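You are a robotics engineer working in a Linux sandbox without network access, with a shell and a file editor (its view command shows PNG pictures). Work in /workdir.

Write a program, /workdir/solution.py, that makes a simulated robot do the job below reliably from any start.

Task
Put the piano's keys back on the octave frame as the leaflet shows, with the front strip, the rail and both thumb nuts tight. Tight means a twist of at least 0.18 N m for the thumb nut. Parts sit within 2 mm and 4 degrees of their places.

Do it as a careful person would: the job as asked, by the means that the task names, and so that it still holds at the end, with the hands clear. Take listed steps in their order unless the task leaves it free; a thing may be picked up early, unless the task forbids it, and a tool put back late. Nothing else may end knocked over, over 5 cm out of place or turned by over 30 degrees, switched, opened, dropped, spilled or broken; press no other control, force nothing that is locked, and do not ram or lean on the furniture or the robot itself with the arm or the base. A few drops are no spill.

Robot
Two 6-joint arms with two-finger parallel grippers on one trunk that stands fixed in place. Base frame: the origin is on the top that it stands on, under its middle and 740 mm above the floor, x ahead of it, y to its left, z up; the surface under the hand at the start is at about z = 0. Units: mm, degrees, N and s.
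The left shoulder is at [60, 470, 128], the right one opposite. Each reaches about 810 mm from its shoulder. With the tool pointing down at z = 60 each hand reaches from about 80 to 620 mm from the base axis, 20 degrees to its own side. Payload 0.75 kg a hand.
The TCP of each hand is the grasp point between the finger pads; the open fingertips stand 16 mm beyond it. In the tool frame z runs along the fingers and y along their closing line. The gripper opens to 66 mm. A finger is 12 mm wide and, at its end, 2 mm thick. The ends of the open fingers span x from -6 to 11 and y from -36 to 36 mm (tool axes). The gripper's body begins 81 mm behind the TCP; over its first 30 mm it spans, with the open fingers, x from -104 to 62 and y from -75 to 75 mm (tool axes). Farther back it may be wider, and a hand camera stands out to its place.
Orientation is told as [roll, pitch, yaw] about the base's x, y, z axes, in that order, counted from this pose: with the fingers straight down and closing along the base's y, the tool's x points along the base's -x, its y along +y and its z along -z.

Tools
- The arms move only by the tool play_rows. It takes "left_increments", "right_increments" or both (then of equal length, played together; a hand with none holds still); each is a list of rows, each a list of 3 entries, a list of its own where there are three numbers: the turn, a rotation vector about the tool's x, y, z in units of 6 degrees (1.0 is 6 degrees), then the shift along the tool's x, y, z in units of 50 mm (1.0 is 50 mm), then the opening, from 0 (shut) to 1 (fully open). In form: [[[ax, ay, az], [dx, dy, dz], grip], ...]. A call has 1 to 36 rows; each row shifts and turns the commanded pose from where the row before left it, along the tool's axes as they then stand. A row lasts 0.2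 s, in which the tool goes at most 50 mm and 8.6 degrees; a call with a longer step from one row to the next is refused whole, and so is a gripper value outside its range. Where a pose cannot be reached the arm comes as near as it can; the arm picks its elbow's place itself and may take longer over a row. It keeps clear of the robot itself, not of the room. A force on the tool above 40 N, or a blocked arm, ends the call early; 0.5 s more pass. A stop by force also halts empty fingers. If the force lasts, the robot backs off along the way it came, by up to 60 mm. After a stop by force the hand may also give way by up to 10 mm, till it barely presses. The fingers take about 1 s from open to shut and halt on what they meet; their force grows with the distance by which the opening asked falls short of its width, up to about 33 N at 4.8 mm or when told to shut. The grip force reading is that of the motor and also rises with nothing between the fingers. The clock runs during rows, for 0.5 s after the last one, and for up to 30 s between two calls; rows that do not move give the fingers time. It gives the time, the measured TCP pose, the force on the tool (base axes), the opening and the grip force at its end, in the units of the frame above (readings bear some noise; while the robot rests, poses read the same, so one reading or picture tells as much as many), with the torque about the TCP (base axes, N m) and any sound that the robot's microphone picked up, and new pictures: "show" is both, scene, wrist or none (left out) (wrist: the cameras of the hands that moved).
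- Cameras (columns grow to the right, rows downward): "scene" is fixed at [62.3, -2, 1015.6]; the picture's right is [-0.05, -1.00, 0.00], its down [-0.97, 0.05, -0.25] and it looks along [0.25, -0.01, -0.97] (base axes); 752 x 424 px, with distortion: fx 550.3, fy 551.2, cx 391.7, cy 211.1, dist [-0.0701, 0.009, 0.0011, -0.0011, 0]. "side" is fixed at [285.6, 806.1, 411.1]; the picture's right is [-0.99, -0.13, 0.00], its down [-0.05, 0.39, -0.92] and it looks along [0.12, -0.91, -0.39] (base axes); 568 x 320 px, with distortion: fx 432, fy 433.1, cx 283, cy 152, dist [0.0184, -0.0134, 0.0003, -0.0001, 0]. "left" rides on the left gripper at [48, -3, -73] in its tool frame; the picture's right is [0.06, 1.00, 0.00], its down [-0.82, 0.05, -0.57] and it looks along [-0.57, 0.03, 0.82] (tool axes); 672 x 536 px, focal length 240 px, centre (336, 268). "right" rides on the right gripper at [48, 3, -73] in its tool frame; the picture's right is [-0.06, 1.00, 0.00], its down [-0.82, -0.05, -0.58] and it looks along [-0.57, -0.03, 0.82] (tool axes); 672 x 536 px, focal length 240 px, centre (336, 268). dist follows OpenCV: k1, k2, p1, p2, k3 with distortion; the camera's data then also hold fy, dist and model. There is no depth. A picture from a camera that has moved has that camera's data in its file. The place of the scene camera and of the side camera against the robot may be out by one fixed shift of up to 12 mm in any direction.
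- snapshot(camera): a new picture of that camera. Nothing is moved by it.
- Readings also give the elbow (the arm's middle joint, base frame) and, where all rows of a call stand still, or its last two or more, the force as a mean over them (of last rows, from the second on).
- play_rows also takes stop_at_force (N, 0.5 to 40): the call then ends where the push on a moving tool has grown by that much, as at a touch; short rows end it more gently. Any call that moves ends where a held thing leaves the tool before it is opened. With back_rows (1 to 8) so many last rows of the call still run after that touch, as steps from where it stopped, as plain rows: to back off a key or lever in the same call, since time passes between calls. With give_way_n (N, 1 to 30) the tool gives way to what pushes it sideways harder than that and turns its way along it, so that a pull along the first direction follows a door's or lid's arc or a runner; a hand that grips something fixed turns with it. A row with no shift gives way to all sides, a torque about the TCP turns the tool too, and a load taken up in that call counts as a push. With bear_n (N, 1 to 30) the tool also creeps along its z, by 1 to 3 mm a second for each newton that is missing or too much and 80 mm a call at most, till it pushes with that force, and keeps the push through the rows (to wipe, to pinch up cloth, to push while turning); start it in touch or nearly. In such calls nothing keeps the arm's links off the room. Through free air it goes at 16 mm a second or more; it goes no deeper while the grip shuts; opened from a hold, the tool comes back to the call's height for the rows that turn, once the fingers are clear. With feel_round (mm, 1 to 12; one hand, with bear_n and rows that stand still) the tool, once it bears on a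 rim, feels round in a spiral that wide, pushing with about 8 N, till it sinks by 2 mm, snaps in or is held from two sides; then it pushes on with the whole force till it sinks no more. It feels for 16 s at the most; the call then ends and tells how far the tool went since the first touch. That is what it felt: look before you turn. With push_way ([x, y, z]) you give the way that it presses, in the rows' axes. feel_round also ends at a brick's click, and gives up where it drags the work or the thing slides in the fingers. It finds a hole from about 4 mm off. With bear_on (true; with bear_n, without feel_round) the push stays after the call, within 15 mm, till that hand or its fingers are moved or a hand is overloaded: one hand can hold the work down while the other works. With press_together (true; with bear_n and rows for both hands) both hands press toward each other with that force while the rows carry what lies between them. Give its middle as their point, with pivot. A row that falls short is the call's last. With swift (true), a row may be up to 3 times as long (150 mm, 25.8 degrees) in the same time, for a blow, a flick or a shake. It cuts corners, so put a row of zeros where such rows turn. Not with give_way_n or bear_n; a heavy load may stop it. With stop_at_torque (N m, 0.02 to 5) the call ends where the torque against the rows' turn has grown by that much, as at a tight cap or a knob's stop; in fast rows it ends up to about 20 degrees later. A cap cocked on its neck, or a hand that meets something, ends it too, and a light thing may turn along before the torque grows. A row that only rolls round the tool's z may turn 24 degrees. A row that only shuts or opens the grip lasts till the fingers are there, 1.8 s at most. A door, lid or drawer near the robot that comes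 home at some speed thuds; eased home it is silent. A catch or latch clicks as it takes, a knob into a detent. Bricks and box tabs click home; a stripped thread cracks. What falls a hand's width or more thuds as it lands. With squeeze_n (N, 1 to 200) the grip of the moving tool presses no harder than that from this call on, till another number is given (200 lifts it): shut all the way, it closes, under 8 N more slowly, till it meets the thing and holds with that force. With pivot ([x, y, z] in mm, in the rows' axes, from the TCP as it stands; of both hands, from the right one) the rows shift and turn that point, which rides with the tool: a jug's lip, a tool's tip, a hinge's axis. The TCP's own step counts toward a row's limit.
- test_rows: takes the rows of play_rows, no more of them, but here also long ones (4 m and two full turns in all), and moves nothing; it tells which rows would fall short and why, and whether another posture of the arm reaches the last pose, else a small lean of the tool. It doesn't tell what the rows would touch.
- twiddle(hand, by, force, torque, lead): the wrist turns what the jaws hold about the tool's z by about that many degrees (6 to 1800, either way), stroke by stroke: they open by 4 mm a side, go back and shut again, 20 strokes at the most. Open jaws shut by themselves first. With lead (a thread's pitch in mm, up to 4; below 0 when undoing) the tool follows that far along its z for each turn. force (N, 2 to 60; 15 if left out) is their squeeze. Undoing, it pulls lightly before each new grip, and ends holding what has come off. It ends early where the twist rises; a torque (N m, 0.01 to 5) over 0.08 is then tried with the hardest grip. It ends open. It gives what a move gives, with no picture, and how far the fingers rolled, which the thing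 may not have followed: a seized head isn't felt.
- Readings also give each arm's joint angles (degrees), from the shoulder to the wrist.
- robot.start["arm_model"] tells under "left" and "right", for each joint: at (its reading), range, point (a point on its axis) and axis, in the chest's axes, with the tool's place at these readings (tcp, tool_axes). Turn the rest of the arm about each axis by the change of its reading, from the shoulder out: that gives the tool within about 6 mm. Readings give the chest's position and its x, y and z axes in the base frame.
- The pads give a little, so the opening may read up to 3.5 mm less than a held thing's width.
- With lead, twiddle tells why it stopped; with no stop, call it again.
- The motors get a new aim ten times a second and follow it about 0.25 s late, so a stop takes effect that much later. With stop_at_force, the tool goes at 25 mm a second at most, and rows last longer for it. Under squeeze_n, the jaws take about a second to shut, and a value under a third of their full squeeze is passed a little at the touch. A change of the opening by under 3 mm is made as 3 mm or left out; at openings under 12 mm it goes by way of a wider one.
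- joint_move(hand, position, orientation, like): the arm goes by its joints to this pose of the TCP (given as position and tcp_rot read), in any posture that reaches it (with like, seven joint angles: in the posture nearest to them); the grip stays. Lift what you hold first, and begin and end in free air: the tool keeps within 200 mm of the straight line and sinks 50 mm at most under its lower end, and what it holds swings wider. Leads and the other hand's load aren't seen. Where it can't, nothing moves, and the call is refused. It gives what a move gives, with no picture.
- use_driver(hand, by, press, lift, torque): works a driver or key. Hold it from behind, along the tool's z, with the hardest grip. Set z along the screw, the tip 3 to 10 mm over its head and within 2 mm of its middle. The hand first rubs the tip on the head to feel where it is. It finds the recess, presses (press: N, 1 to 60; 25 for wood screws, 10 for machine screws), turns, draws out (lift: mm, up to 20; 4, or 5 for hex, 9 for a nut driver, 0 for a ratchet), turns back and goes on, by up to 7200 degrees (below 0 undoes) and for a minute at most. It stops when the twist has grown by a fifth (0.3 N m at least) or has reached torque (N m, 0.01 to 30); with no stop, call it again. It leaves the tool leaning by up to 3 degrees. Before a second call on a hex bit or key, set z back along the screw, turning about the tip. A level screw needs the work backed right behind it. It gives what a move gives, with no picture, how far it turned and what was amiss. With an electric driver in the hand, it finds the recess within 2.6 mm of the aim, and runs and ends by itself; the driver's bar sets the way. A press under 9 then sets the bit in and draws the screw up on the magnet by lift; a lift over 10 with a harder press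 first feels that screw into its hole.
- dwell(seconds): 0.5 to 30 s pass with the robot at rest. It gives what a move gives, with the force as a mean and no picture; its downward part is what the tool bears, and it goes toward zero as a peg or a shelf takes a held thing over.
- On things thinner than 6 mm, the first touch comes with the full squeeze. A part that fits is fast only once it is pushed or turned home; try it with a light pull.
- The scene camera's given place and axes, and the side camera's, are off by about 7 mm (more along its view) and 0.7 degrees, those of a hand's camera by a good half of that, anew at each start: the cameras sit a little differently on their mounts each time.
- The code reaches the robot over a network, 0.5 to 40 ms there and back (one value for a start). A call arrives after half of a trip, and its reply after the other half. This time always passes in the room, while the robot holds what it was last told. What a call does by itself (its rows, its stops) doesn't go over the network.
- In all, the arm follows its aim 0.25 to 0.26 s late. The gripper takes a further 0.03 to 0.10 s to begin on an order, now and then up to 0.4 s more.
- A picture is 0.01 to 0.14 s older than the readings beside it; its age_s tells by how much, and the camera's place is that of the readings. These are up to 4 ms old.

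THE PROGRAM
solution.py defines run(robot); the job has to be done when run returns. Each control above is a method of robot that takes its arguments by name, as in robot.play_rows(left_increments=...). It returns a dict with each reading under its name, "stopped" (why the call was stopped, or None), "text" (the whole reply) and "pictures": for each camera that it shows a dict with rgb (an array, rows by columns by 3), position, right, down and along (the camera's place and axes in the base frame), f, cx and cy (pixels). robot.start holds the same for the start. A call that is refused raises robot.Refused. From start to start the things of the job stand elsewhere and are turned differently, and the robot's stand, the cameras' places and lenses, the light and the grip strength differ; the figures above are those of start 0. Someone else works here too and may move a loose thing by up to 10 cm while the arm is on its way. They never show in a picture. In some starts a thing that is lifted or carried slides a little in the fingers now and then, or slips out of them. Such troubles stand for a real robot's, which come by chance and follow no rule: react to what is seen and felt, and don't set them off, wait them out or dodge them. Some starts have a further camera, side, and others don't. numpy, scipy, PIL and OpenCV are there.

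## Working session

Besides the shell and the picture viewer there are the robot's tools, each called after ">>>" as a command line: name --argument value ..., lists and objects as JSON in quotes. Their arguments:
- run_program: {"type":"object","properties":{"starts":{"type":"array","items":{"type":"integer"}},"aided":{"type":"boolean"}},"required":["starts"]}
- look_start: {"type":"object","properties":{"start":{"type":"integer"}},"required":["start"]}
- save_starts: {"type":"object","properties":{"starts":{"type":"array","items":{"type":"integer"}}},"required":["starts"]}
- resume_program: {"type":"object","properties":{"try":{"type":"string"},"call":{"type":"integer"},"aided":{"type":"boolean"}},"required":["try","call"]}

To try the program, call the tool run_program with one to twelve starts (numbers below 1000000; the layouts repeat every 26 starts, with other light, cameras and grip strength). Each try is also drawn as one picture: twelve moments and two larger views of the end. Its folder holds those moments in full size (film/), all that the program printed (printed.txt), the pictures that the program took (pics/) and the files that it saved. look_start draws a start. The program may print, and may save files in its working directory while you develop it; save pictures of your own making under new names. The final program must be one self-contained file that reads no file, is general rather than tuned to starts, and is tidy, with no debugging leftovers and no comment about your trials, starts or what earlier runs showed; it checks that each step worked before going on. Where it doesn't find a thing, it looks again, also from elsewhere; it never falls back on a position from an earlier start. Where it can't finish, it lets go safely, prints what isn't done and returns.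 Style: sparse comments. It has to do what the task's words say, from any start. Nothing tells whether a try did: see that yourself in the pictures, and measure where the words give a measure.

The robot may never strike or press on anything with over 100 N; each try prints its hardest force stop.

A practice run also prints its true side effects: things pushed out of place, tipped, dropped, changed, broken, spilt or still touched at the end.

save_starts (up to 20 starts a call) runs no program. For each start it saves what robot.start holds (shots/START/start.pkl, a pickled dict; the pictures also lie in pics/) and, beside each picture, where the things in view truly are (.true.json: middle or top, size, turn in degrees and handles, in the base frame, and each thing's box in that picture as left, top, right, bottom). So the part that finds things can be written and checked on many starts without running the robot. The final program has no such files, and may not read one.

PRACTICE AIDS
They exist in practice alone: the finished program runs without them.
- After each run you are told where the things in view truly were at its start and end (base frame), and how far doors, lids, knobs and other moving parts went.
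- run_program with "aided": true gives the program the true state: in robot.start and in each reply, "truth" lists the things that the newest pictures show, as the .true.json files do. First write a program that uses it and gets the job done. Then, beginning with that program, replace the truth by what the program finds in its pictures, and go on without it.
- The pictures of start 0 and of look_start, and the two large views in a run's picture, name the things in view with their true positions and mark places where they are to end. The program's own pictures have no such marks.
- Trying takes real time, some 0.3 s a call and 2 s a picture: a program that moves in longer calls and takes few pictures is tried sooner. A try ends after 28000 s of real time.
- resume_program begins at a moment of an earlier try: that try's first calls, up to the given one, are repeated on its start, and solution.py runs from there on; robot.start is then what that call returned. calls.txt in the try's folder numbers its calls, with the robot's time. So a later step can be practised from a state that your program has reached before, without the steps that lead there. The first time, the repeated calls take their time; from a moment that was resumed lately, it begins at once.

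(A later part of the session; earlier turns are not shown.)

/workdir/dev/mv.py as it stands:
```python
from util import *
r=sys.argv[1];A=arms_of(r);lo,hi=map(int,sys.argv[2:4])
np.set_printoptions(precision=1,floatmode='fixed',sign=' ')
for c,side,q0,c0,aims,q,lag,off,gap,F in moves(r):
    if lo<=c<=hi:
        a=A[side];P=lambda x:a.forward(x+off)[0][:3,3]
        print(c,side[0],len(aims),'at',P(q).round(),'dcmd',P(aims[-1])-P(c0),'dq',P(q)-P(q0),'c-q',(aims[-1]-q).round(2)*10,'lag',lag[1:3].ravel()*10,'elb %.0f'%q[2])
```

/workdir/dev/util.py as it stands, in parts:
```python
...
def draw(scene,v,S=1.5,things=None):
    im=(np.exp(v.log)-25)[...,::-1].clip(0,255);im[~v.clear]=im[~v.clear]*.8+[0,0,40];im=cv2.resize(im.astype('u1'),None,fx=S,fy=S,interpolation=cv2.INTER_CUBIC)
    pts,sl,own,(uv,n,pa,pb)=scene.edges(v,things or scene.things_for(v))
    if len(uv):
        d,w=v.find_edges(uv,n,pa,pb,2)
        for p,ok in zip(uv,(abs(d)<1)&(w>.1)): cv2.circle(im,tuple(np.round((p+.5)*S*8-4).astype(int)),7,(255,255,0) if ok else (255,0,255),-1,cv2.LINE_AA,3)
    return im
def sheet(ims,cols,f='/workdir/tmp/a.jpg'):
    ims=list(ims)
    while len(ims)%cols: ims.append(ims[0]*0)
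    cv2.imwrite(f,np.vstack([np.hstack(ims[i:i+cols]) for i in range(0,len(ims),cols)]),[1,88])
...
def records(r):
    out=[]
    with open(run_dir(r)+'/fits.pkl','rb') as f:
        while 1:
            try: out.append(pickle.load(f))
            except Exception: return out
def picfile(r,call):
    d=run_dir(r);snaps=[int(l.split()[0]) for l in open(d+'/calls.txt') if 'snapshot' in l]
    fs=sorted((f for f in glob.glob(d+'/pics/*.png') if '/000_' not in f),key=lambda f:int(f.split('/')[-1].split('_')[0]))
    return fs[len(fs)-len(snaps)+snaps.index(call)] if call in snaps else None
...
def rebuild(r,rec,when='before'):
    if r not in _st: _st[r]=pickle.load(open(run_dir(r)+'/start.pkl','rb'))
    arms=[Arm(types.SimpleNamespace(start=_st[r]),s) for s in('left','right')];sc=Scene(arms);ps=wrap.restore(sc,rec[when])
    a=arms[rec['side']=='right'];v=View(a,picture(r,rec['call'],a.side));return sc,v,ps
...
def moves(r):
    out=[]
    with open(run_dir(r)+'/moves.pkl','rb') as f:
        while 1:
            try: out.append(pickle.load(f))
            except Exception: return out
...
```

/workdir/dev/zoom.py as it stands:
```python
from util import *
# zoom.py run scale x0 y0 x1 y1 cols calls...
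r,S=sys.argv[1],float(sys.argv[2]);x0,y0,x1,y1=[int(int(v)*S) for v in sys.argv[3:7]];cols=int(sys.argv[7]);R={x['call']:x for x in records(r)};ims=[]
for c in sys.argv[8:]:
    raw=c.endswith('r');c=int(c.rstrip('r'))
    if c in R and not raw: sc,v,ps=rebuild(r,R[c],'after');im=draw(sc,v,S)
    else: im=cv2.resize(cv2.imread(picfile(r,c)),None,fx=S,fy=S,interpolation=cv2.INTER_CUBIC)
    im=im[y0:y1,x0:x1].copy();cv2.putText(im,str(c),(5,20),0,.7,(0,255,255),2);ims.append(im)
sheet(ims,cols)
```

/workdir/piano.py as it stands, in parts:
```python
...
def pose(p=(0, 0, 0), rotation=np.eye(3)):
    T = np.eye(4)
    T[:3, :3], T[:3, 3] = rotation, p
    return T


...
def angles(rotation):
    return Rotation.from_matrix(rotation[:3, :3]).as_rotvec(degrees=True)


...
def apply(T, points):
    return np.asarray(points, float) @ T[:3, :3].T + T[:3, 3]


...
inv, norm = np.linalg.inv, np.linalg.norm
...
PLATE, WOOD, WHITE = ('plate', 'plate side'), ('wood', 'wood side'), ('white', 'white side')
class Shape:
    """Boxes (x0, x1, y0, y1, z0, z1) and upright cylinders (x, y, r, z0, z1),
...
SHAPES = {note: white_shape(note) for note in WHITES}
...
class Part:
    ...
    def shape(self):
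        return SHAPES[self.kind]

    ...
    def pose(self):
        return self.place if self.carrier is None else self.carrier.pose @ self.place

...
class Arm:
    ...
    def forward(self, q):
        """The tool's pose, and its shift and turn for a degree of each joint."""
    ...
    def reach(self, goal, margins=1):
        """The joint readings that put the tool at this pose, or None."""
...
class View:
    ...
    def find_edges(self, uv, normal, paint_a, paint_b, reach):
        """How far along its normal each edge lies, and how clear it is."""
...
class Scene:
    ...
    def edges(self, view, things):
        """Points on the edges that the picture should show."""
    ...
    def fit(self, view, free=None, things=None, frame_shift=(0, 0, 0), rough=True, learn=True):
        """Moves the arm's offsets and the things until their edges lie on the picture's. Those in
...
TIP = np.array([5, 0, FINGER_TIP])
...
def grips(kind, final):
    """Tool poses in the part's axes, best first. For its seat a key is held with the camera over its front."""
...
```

```bash
cd /workdir && grep -B3 -A1 'TROUBLE in check' runs/017_start1/log.txt | cut -c1-170; grep -B8 -A0 -m2 'TROUBLE in pick' runs/017_start13/log.txt | cut -c1-130; python dev/mv.py 017_13 274 286; for s in 0 10; do grep -B3 -A0 'TROUBLE' runs/017_start$s/log.txt | cut -c1-190; done
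```

```text
[289] check right A  t=361
[290]  fit r fr 0.89 A 0.98 [302.4 -77.0 102.2] off [-0.7  1.5 -1.9 -1.2  3.0 -0.7] F [302.8 -27.7] -3.9 0.7s
[290]    A check 0.98 [[-0.2  0.2  0.3] [-0.1  0.6  1.9] [-0.1  0.6  1.7]] | fr 0.89 A 0.98 fz -3.3
[290] TROUBLE in check it is not in its seat
[290] Traceback (most recent call last):
[54] pick left D  t=97
[57]  fit l fr 0.99 D 1.00 [113.7  -8.3  78.6] off [ 0.4 -0.5  1.0  2.4 -4.6  0.0] F [269.5  22.2] -5.2 0.2s
[59]  fit l fr 0.65 D 1.00 [118.6   1.5  49.8] off [ 0.4 -0.4  1.0  2.4 -4.5 -0.0] F [269.4  22.2] -5.2 0.2s
[61]  fit l fr 0.45 D 1.00 [118.6   1.8  24.7] off [ 0.4 -0.4  0.9  2.5 -4.4  0.0] F [269.4  22.2] -5.2 0.2s
[63]  fit l fr 0.65 D 1.00 [118.4   1.9  48.7] off [ 0.3 -0.4  0.9  2.5 -4.4 -0.0] F [269.4  22.2] -5.2 0.2s
[65]  fit l fr 0.53 D 1.00 [118.2   0.3  23.5] off [ 0.4 -0.4  0.8  2.5 -4.3  0.0] F [269.4  22.2] -5.3 0.2s
[67]  fit l fr 0.79 D 1.00 [118.5   1.3  50.7] off [ 0.4 -0.4  0.8  2.5 -4.3  0.0] F [269.4  22.2] -5.3 0.2s
[69]  fit l fr 0.53 D 1.00 [118.5   1.4  24.1] off [ 0.4 -0.3  0.8  2.5 -4.2  0.1] F [269.5  22.2] -5.3 0.2s
[69] TROUBLE in pick the fingers do not get round it
--
[271] pick left black  t=364
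[274]  fit l fr 0.97 black 0.95 [114.1 -12.4 102.8] off [ 0.2 -0.1  0.1  2.8 -3.8 -0.7] F [269.9  22.1] -5.7 0.5s
[276]  fit l fr 0.88 black 0.66 [119.8  -4.1  60.6] off [ 0.2  0.1 -0.1  2.8 -3.7 -0.7] F [270.0  22.1] -5.7 0.4s
[278]  fit l fr 0.87 black 0.69 [119.9  -5.1  37.9] off [ 0.2  0.1 -0.1  2.9 -3.6 -0.7] F [270.1  22.2] -5.7 0.2s
[280]  fit l fr 0.88 black 0.83 [120.5  -5.6  62.2] off [ 0.1  0.1 -0.1  2.9 -3.6 -0.8] F [270.2  22.2] -5.7 0.4s
[282]  fit l fr 0.89 black 0.72 [120.3  -5.2  39.4] off [ 0.1  0.1 -0.2  3.0 -3.5 -0.8] F [270.2  22.3] -5.7 0.2s
[284]  fit l fr 0.90 black 0.80 [121.0  -4.5  60.4] off [ 0.1  0.1 -0.2  3.0 -3.5 -0.8] F [270.2  22.3] -5.7 0.4s
[286]  fit l fr 0.88 black 0.73 [120.6  -5.2  38.7] off [ 0.1  0.1 -0.2  3.1 -3.5 -0.8] F [270.2  22.4] -5.7 0.2s
[286] TROUBLE in pick the fingers do not get round it
275 l 6 at [120.0  -4.0  61.0] dcmd [  7.5   8.1 -41.3] dq [  5.6   8.1 -41.8] c-q [-5.4  4.2 -1.8 10.2  2.4 -6.2] lag [-3.9  6.6 -2.2  4.1] elb 81
277 l 7 at [119.0  -5.0  38.0] dcmd [ -3.2  -0.8 -22.0] dq [ -0.3  -1.2 -22.7] c-q [-1.1  2.3  0.3  9.5  1.1 -9.0] lag [-2.7  6.6 -5.0  4.1] elb 83
279 l 7 at [120.0  -6.0  62.0] dcmd [ 0.1 -0.4 23.3] dq [ 0.0 -0.8 24.1] c-q [-1.0 -0.2  5.7  9.7 -5.3 -6.5] lag [-3.7  6.6 -4.3  4.1] elb 80
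281 l 7 at [120.0  -5.0  40.0] dcmd [ -0.6   0.7 -23.4] dq [ -0.6   0.1 -22.5] c-q [ 0.0  2.0  4.1  8.9 -3.1 -3.4] lag [-5.7  6.6 -0.4  4.2] elb 83
283 l 7 at [120.0  -5.0  60.0] dcmd [ 0.6 -0.1 22.3] dq [  0.1   0.5  20.9] c-q [-0.7  3.2 -1.3 10.8  2.5 -7.2] lag [-5.0  6.6 -0.2  4.2] elb 82
285 l 7 at [120.0  -6.0  39.0] dcmd [ -0.5   0.4 -22.3] dq [ -0.9  -1.2 -21.4] c-q [-0.3  0.5  5.1  9.8 -3.3 -2.0] lag [-4.0  6.6 -3.3  4.1] elb 83
[22] lower left strip  (0, 0) t=52
[25]  fit l fr 0.57 strip 0.97 hand [ 2.4 -0.0 14.5] [ 0.0  1.3 -0.3] [206.0 -42.8 105.1] off [ 0.0 -0.4  0.5 -1.5 -1.6 -1.1] F [307.0 -31.0] 2.1 0.3s
[25]  fit l fr 0.57 strip 0.94 hand [ 3.4  0.0 13.9] [ 0.1  1.4 -0.3] [206.0 -42.9 105.1] off [ 0.0 -0.3  0.4 -1.5 -1.6 -1.1] F [307.0 -31.0] 2.1 0.3s
[25] TROUBLE in lower the frame is not where it was
[25] recover t=60
[25] TROUBLE in recover still holding
[23]  fit l fr 0.94  [342.3 264.7 290.7] off [ 0.4 -1.3  1.6 -1.1 -0.7  0.3] F [295.9  95.6] 1.0 0.3s
[23] pick left strip  t=58
[25]  fit l fr 0.00 strip 0.52 [453.4 373.9  93.4] off [-0.2 -1.5  3.0 -1.8 -0.3 -0.2] F [295.9  96.0] 0.9 0.2s
[25] TROUBLE in pick it is not where it was
--
[40] lower left strip  (0, 0) t=95
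[42]  fit l fr 0.45 strip 0.82 hand [ 5.2  0.0 16.7] [-0.0 -0.7  0.1] [196.0  99.9 105.1] off [-0.3 -2.1  3.4 -0.9 -1.8 -0.3] F [296.8  96.6] 0.7 0.3s
[42]  fit l fr 0.45 strip 0.77 hand [10.1 -0.1 18.0] [-0.0 -3.3  0.2] [196.1 100.1 105.0] off [-0.4 -2.2  3.4 -0.9 -1.9 -0.4] F [297.0  96.6] 0.6 0.3s
[42] TROUBLE in lower the frame is not where it was
[42] recover t=100
[42] TROUBLE in recover still holding
```

```bash
cd /workdir && cat > dev/multi.py <<'EOF'
from util import *
# multi.py scale cols run:call[r] ...
S,cols=float(sys.argv[1]),int(sys.argv[2]);ims=[];C={}
for a in sys.argv[3:]:
    if ':' in a: r,a=a.split(':')
    if r not in C: C[r]={x['call']:x for x in records(r)}
    raw=a.endswith('r');c=int(a.rstrip('r'))
    if c in C[r] and not raw: sc,v,ps=rebuild(r,C[r][c],'after');im=draw(sc,v,S)
    else: im=cv2.resize(cv2.imread(picfile(r,c)),None,fx=S,fy=S,interpolation=cv2.INTER_CUBIC)
    im=im[:int(400*S)].copy();cv2.putText(im,f'{r}:{c}',(5,im.shape[0]-8),0,.6,(0,255,255),2);ims.append(im)
sheet(ims,cols)
EOF
python dev/multi.py 0.85 3 017_1:290 017_13:284 286 017_0:25 017_10:25 42
```

```text
(no output)
```

View /workdir/tmp/a.jpg

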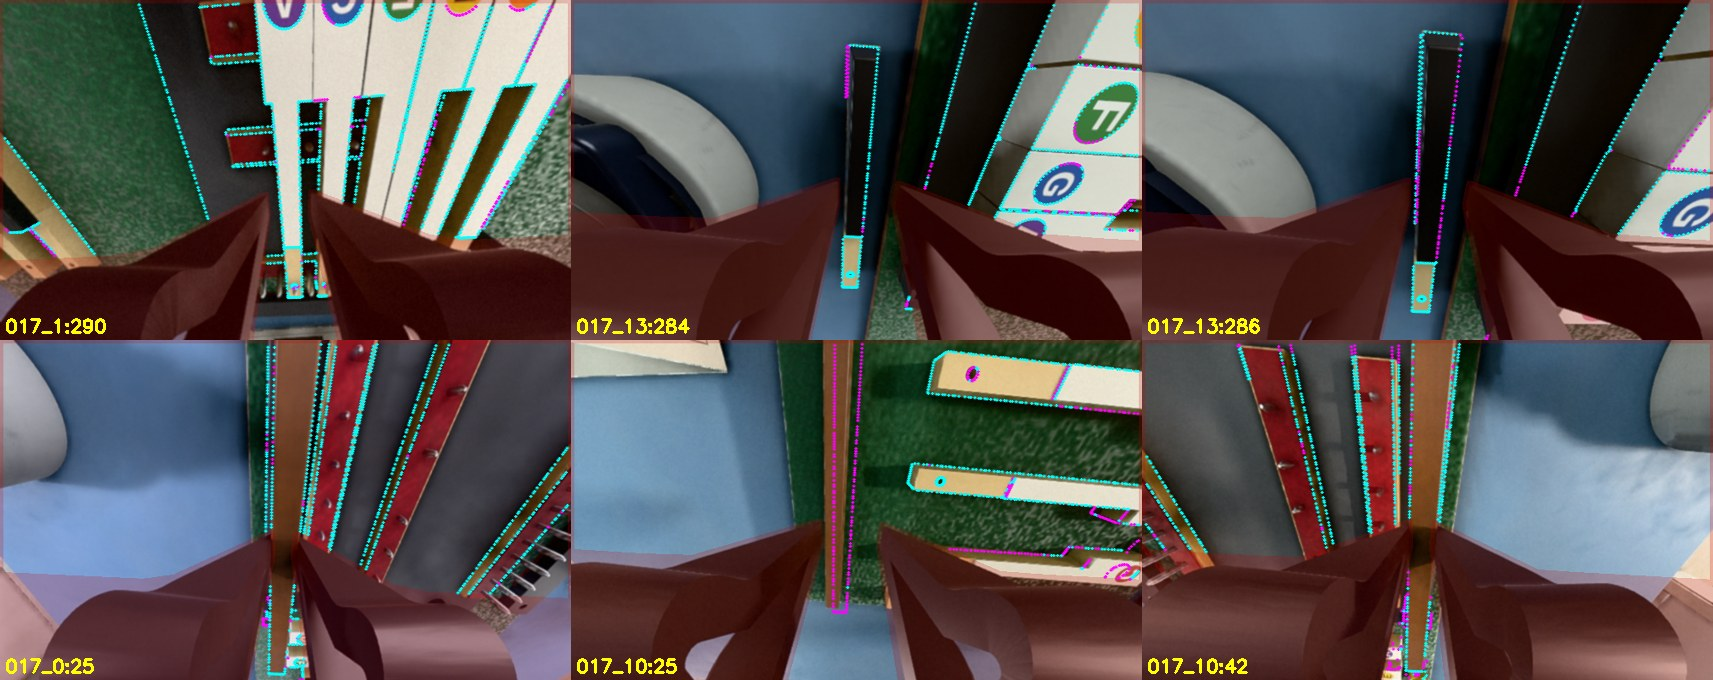

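```bash
cd /workdir && cat > dev/t9.py <<'EOF'
from util import *
r='017_13';R={x['call']:x for x in records(r)};M={m[0]:m for m in moves(r)}
for c in(61,65,69,278,282,286):
    sc,v,ps=rebuild(r,R[c],'after');p=ps[list(R[c]['free'])[0]];g=grips(p.kind,True)[0]
    m=M[c-1];print(c,apply(inv(p.pose@g)@v.arm.pose,TIP)-TIP,angles(inv(p.pose@g)@v.arm.pose),'q',v.arm.q.round(),'err',v.arm.reach(p.pose@g)-v.arm.q,'sag',m[6][3:,0],'read',v.arm.forward(v.arm.q)[0][:3,3].round())
EOF
python dev/t9.py; grep -c '!!' runs/017_start13/log.txt; grep '!!' runs/017_start*/log.txt | cut -c1-200 | head -5; head -12 runs/017_start10/log.txt | grep fit | cut -c1-130;  python dev/zoom.py 017_13 4 260 20 400 380 3 284r 286r 286
```

```text
61 [ 1.32  3.49 -0.89] [-0.86  0.24  0.04] q [ 83.00  31.00  85.00  -3.00  68.00 -12.00] err [ 0.04  0.13 -0.05  0.99 -0.13 -0.35] sag [-0.02 -0.18 -0.25] read [128.00  14.00  26.00]
65 [-0.07  3.40  0.27] [-0.96  0.01  0.20] q [ 83.00  31.00  85.00  -3.00  68.00 -12.00] err [-0.03 -0.04 -0.00  1.05  0.23 -0.30] sag [-0.02 -0.06 -0.25] read [128.00  12.00  25.00]
69 [ 0.99  3.60 -0.29] [-0.98  0.17  0.47] q [ 83.00  31.00  85.00  -4.00  68.00 -13.00] err [-0.00  0.09 -0.11  1.10  0.07 -0.02] sag [-0.02 -0.07 -0.39] read [129.00  13.00  26.00]
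278 [1.22 3.50 0.70] [-0.66  0.29  0.13] q [ 83.00  30.00  83.00  -4.00  71.00 -11.00] err [ 0.12 -0.07 -0.03  0.77 -0.05 -0.05] sag [ 0.14  0.28 -0.55] read [129.00   9.00  39.00]
282 [ 0.97  3.84 -0.88] [-0.70  0.11 -0.17] q [ 83.00  30.00  83.00  -4.00  70.00 -11.00] err [ 0.16  0.12 -0.03  0.77 -0.05 -0.32] sag [ 0.14 -0.20 -0.55] read [130.00   9.00  40.00]
286 [ 1.17  4.08 -0.15] [-0.66  0.36 -0.01] q [ 83.00  30.00  83.00  -4.00  71.00 -11.00] err [ 0.18 -0.09  0.17  0.79 -0.30 -0.14] sag [ 0.14  0.14 -0.54] read [130.00   9.00  39.00]
0
[5]  fit l fr 0.94  [286.3 126.3 296.4] off [ 0.0  0.2  0.1 -1.2 -1.2 -0.0] F [299.8  97.8] 0.9 0.1s
[7]  fit l fr 0.24  [206.2 264.1 250.5] off [ 1.6 -0.4  0.8 -0.6 -1.7  1.7] F [291.6  93.3] 1.4 0.3s
[12]  fit r fr 0.90  [ 289.8 -131.8  299.7] off [ -3.3   1.1  -1.4   4.1  -0.5 -10.7] F [294.4  95.2] 1.5 0.3s
[14]  fit r fr 0.00  [ 213.5 -270.2  252.7] off [ -3.9   2.0  -2.7   4.7   0.5 -11.1] F [294.3  95.0] 1.5 0.2s
[17]  fit l fr 0.93  [306.9  64.6 225.6] off [ 0.2 -0.2  1.0 -1.2 -1.9  0.6] F [294.8  95.0] 1.3 0.5s
```

View /workdir/tmp/a.jpg

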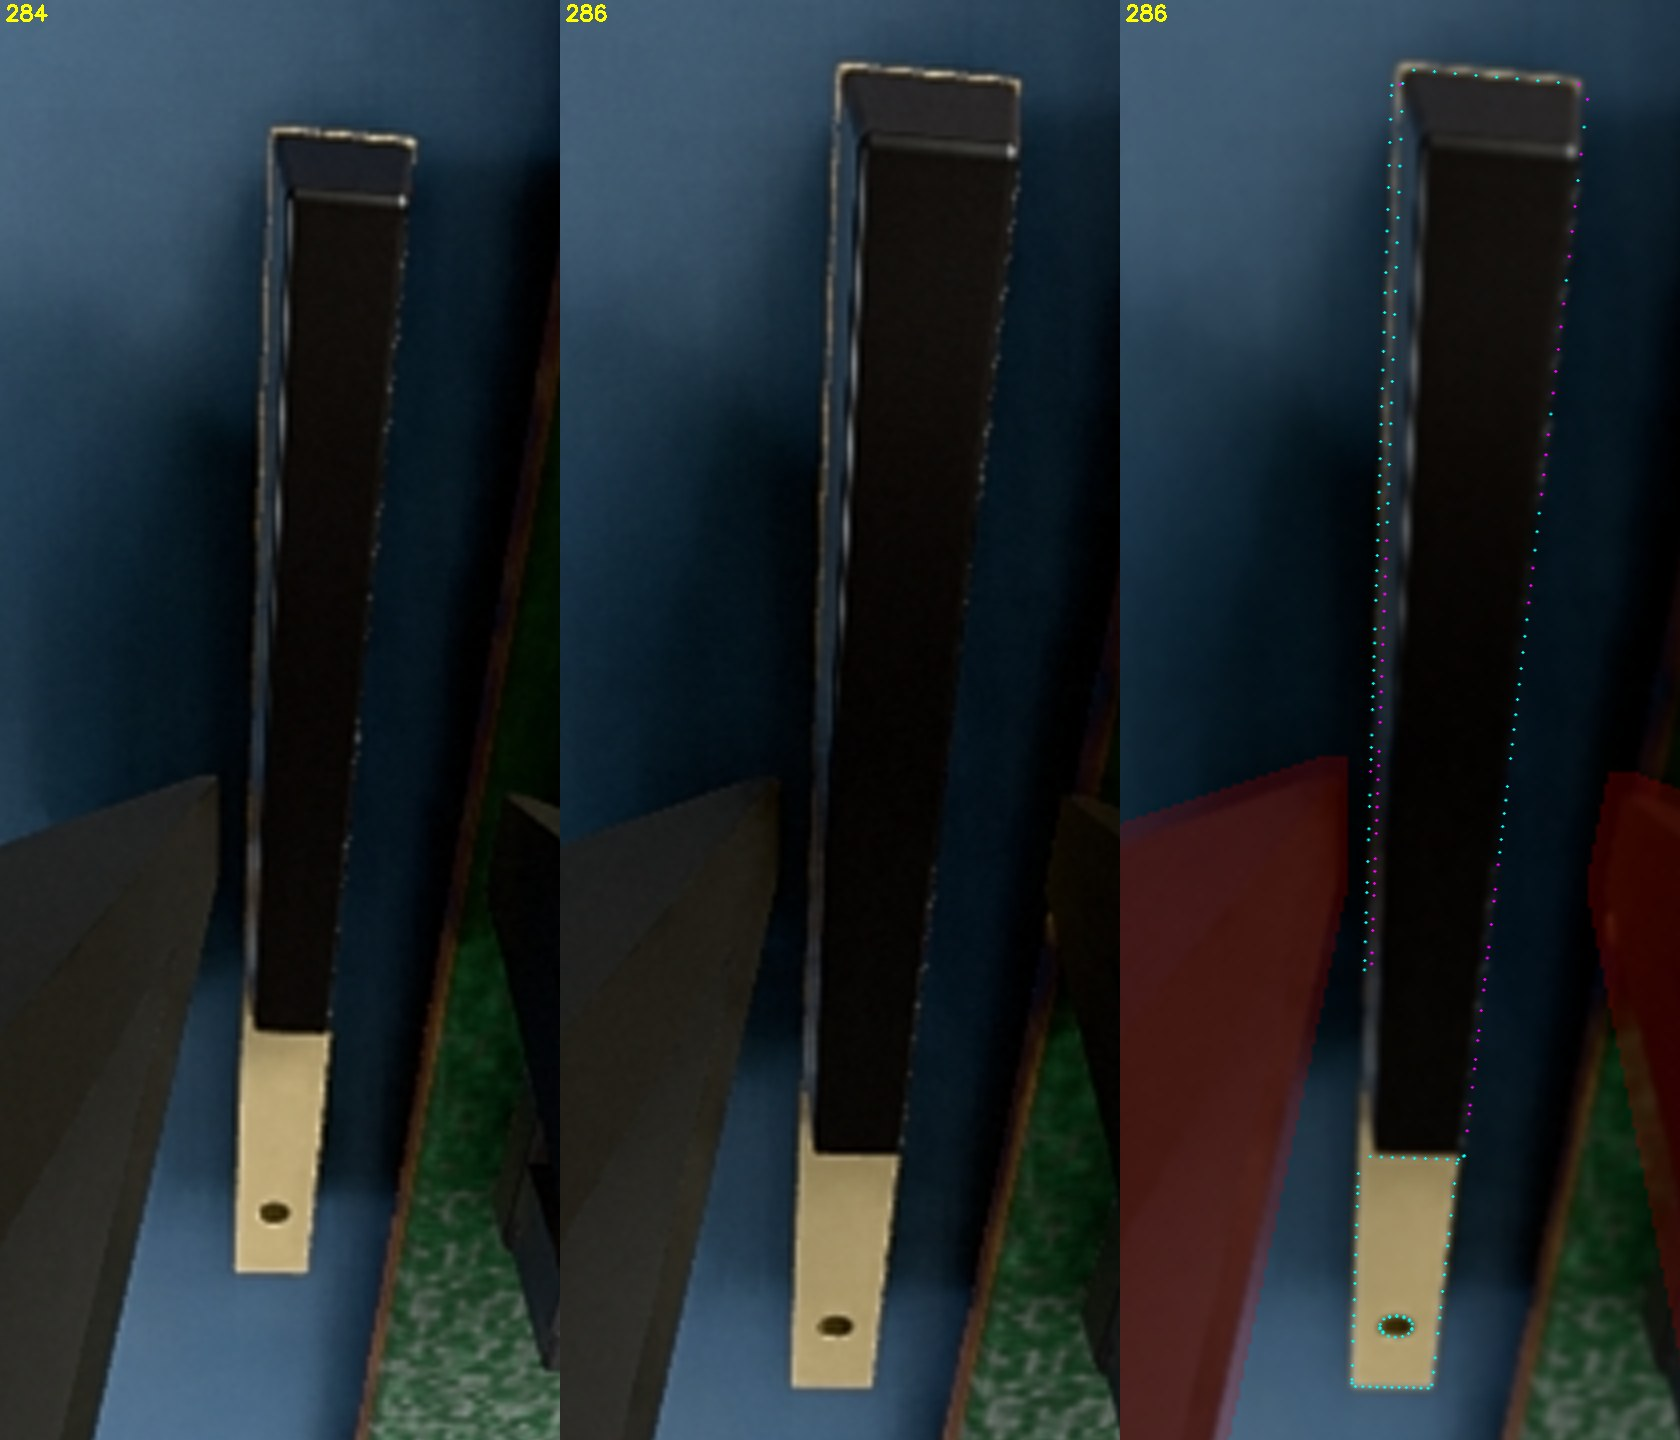

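```bash
cd /workdir && cat > dev/t10.py <<'EOF'
from util import *
def shape(p):
    wb,wt,zt,xt,xb,xe,xe2=p
    return Shape([(-133.3,15,-6.2,6.2,0,18.2,*WOOD),(xb,xe2,-wb,wb,18.2,18.6,'black','black'),(xt,xe,-wt,wt,18.6,zt,'black','black')],[(0,0,2.4,18,18.22,'hole','hole')])
V=[]
for r in('017_13','017_1','016_0','016_13'):
    for rec in records(r):
        sc,v,ps=rebuild(r,rec,'after') if any(rec['after']['parts'][i][0]=='black' and m>.6 for i,m in rec['match'].items() if i>=0) else (None,)*3
        if sc is None: continue
        near=[p for p in ps if p.kind=='black' and p.carrier is None and norm(p.centre-v.T[:3,3])<175]
        if near: V.append((sc,v,near))
V=V[::max(1,len(V)//22)];print(len(V))
def score(p):
    SHAPES['black']=shape(p);tot=n=0
    for sc,v,near in V:
        keep=[(q,q.place) for q in sc.parts+[sc.frame]];off=v.arm.offset
        th=[sc.frame]+[q for q in sc.parts if q.carrier is None and norm(q.centre-v.T[:3,3])<200]
        sc.fit(v,things=th,rough=False,learn=False)
        pts,sl,own,e=sc.edges(v,th);d,w=v.find_edges(*e,2);k=np.array([t in near for t in th])[own]
        tot+=(np.exp(-d[k]**2/.5)*w[k]).sum();n+=k.sum()
        for q,T in keep: q.place=T
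        v.arm.offset=off
    return tot/n
p=np.array([6.1,4.8,31.6,-128,-132.8,-47.2,-47.2]);best=score(p);print('old-like',score([5.3,5.3,31.6,-131.9,-131.9,-47.2,-47.2]),best)
for it in range(2):
  for i,s in enumerate([.25,.3,.4,1.5,.4,.5,.8]):
    for sg in(1,-1):
        moved=0
        while 1:
            q=p.copy();q[i]+=sg*s;c=score(q)
            if c>best+.001: p,best,moved=q,c,1
            else: break
        if moved: break
  print(p,round(best,3),flush=True)
EOF
timeout 560 python dev/t10.py
```

```text
24
old-like 0.6399435611496581 0.4304917633812502
[   5.85    4.50   31.60 -129.50 -132.80  -47.20  -48.00] 0.735
[   5.85    4.50   31.60 -129.50 -132.80  -47.20  -48.00] 0.735
```

```bash
cd /workdir; ls; cat build.sh; wc -l src/*.py dev/*.py; cat solution.py
```

```text
__pycache__
build.sh
dev
ex.py
kin.py
piano.py
pics
runs
shots
solution.py
src
start0
tmp
#!/bin/sh
cat /workdir/src/[a-z]_*.py > /workdir/piano.py
   232 src/a_geometry.py
   151 src/b_arm.py
   174 src/c_view.py
   136 src/d_scene.py
   150 src/e_search.py
   102 src/f_plan.py
   269 src/g_job.py
   114 dev/cal0.py
    57 dev/cal1.py
    70 dev/cal2.py
    14 dev/cal3.py
    39 dev/fing.py
    36 dev/kin1.py
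    11 dev/multi.py
     7 dev/mv.py
    15 dev/pairs.py
     9 dev/show.py
     8 dev/sub.py
    25 dev/t1.py
    34 dev/t10.py
    12 dev/t2.py
    30 dev/t3.py
    18 dev/t4.py
    22 dev/t5.py
     5 dev/t6.py
    21 dev/t7.py
     6 dev/t8.py
     5 dev/t9.py
    59 dev/util.py
    76 dev/wrap.py
     9 dev/zoom.py
  1916 total
import sys,os;sys.path.insert(0,'/workdir/dev')
from wrap import *
def body(robot):
    job=Job(robot);job.prepare();n=int(os.getcwd().split('start')[-1])
    for name,kind,seat in seats()[:12] if n in(1,13) else seats()[12:]: job.install(kind,seat)
    job.go(job.busy,PARKED)
def run(robot): main(robot,body)
```

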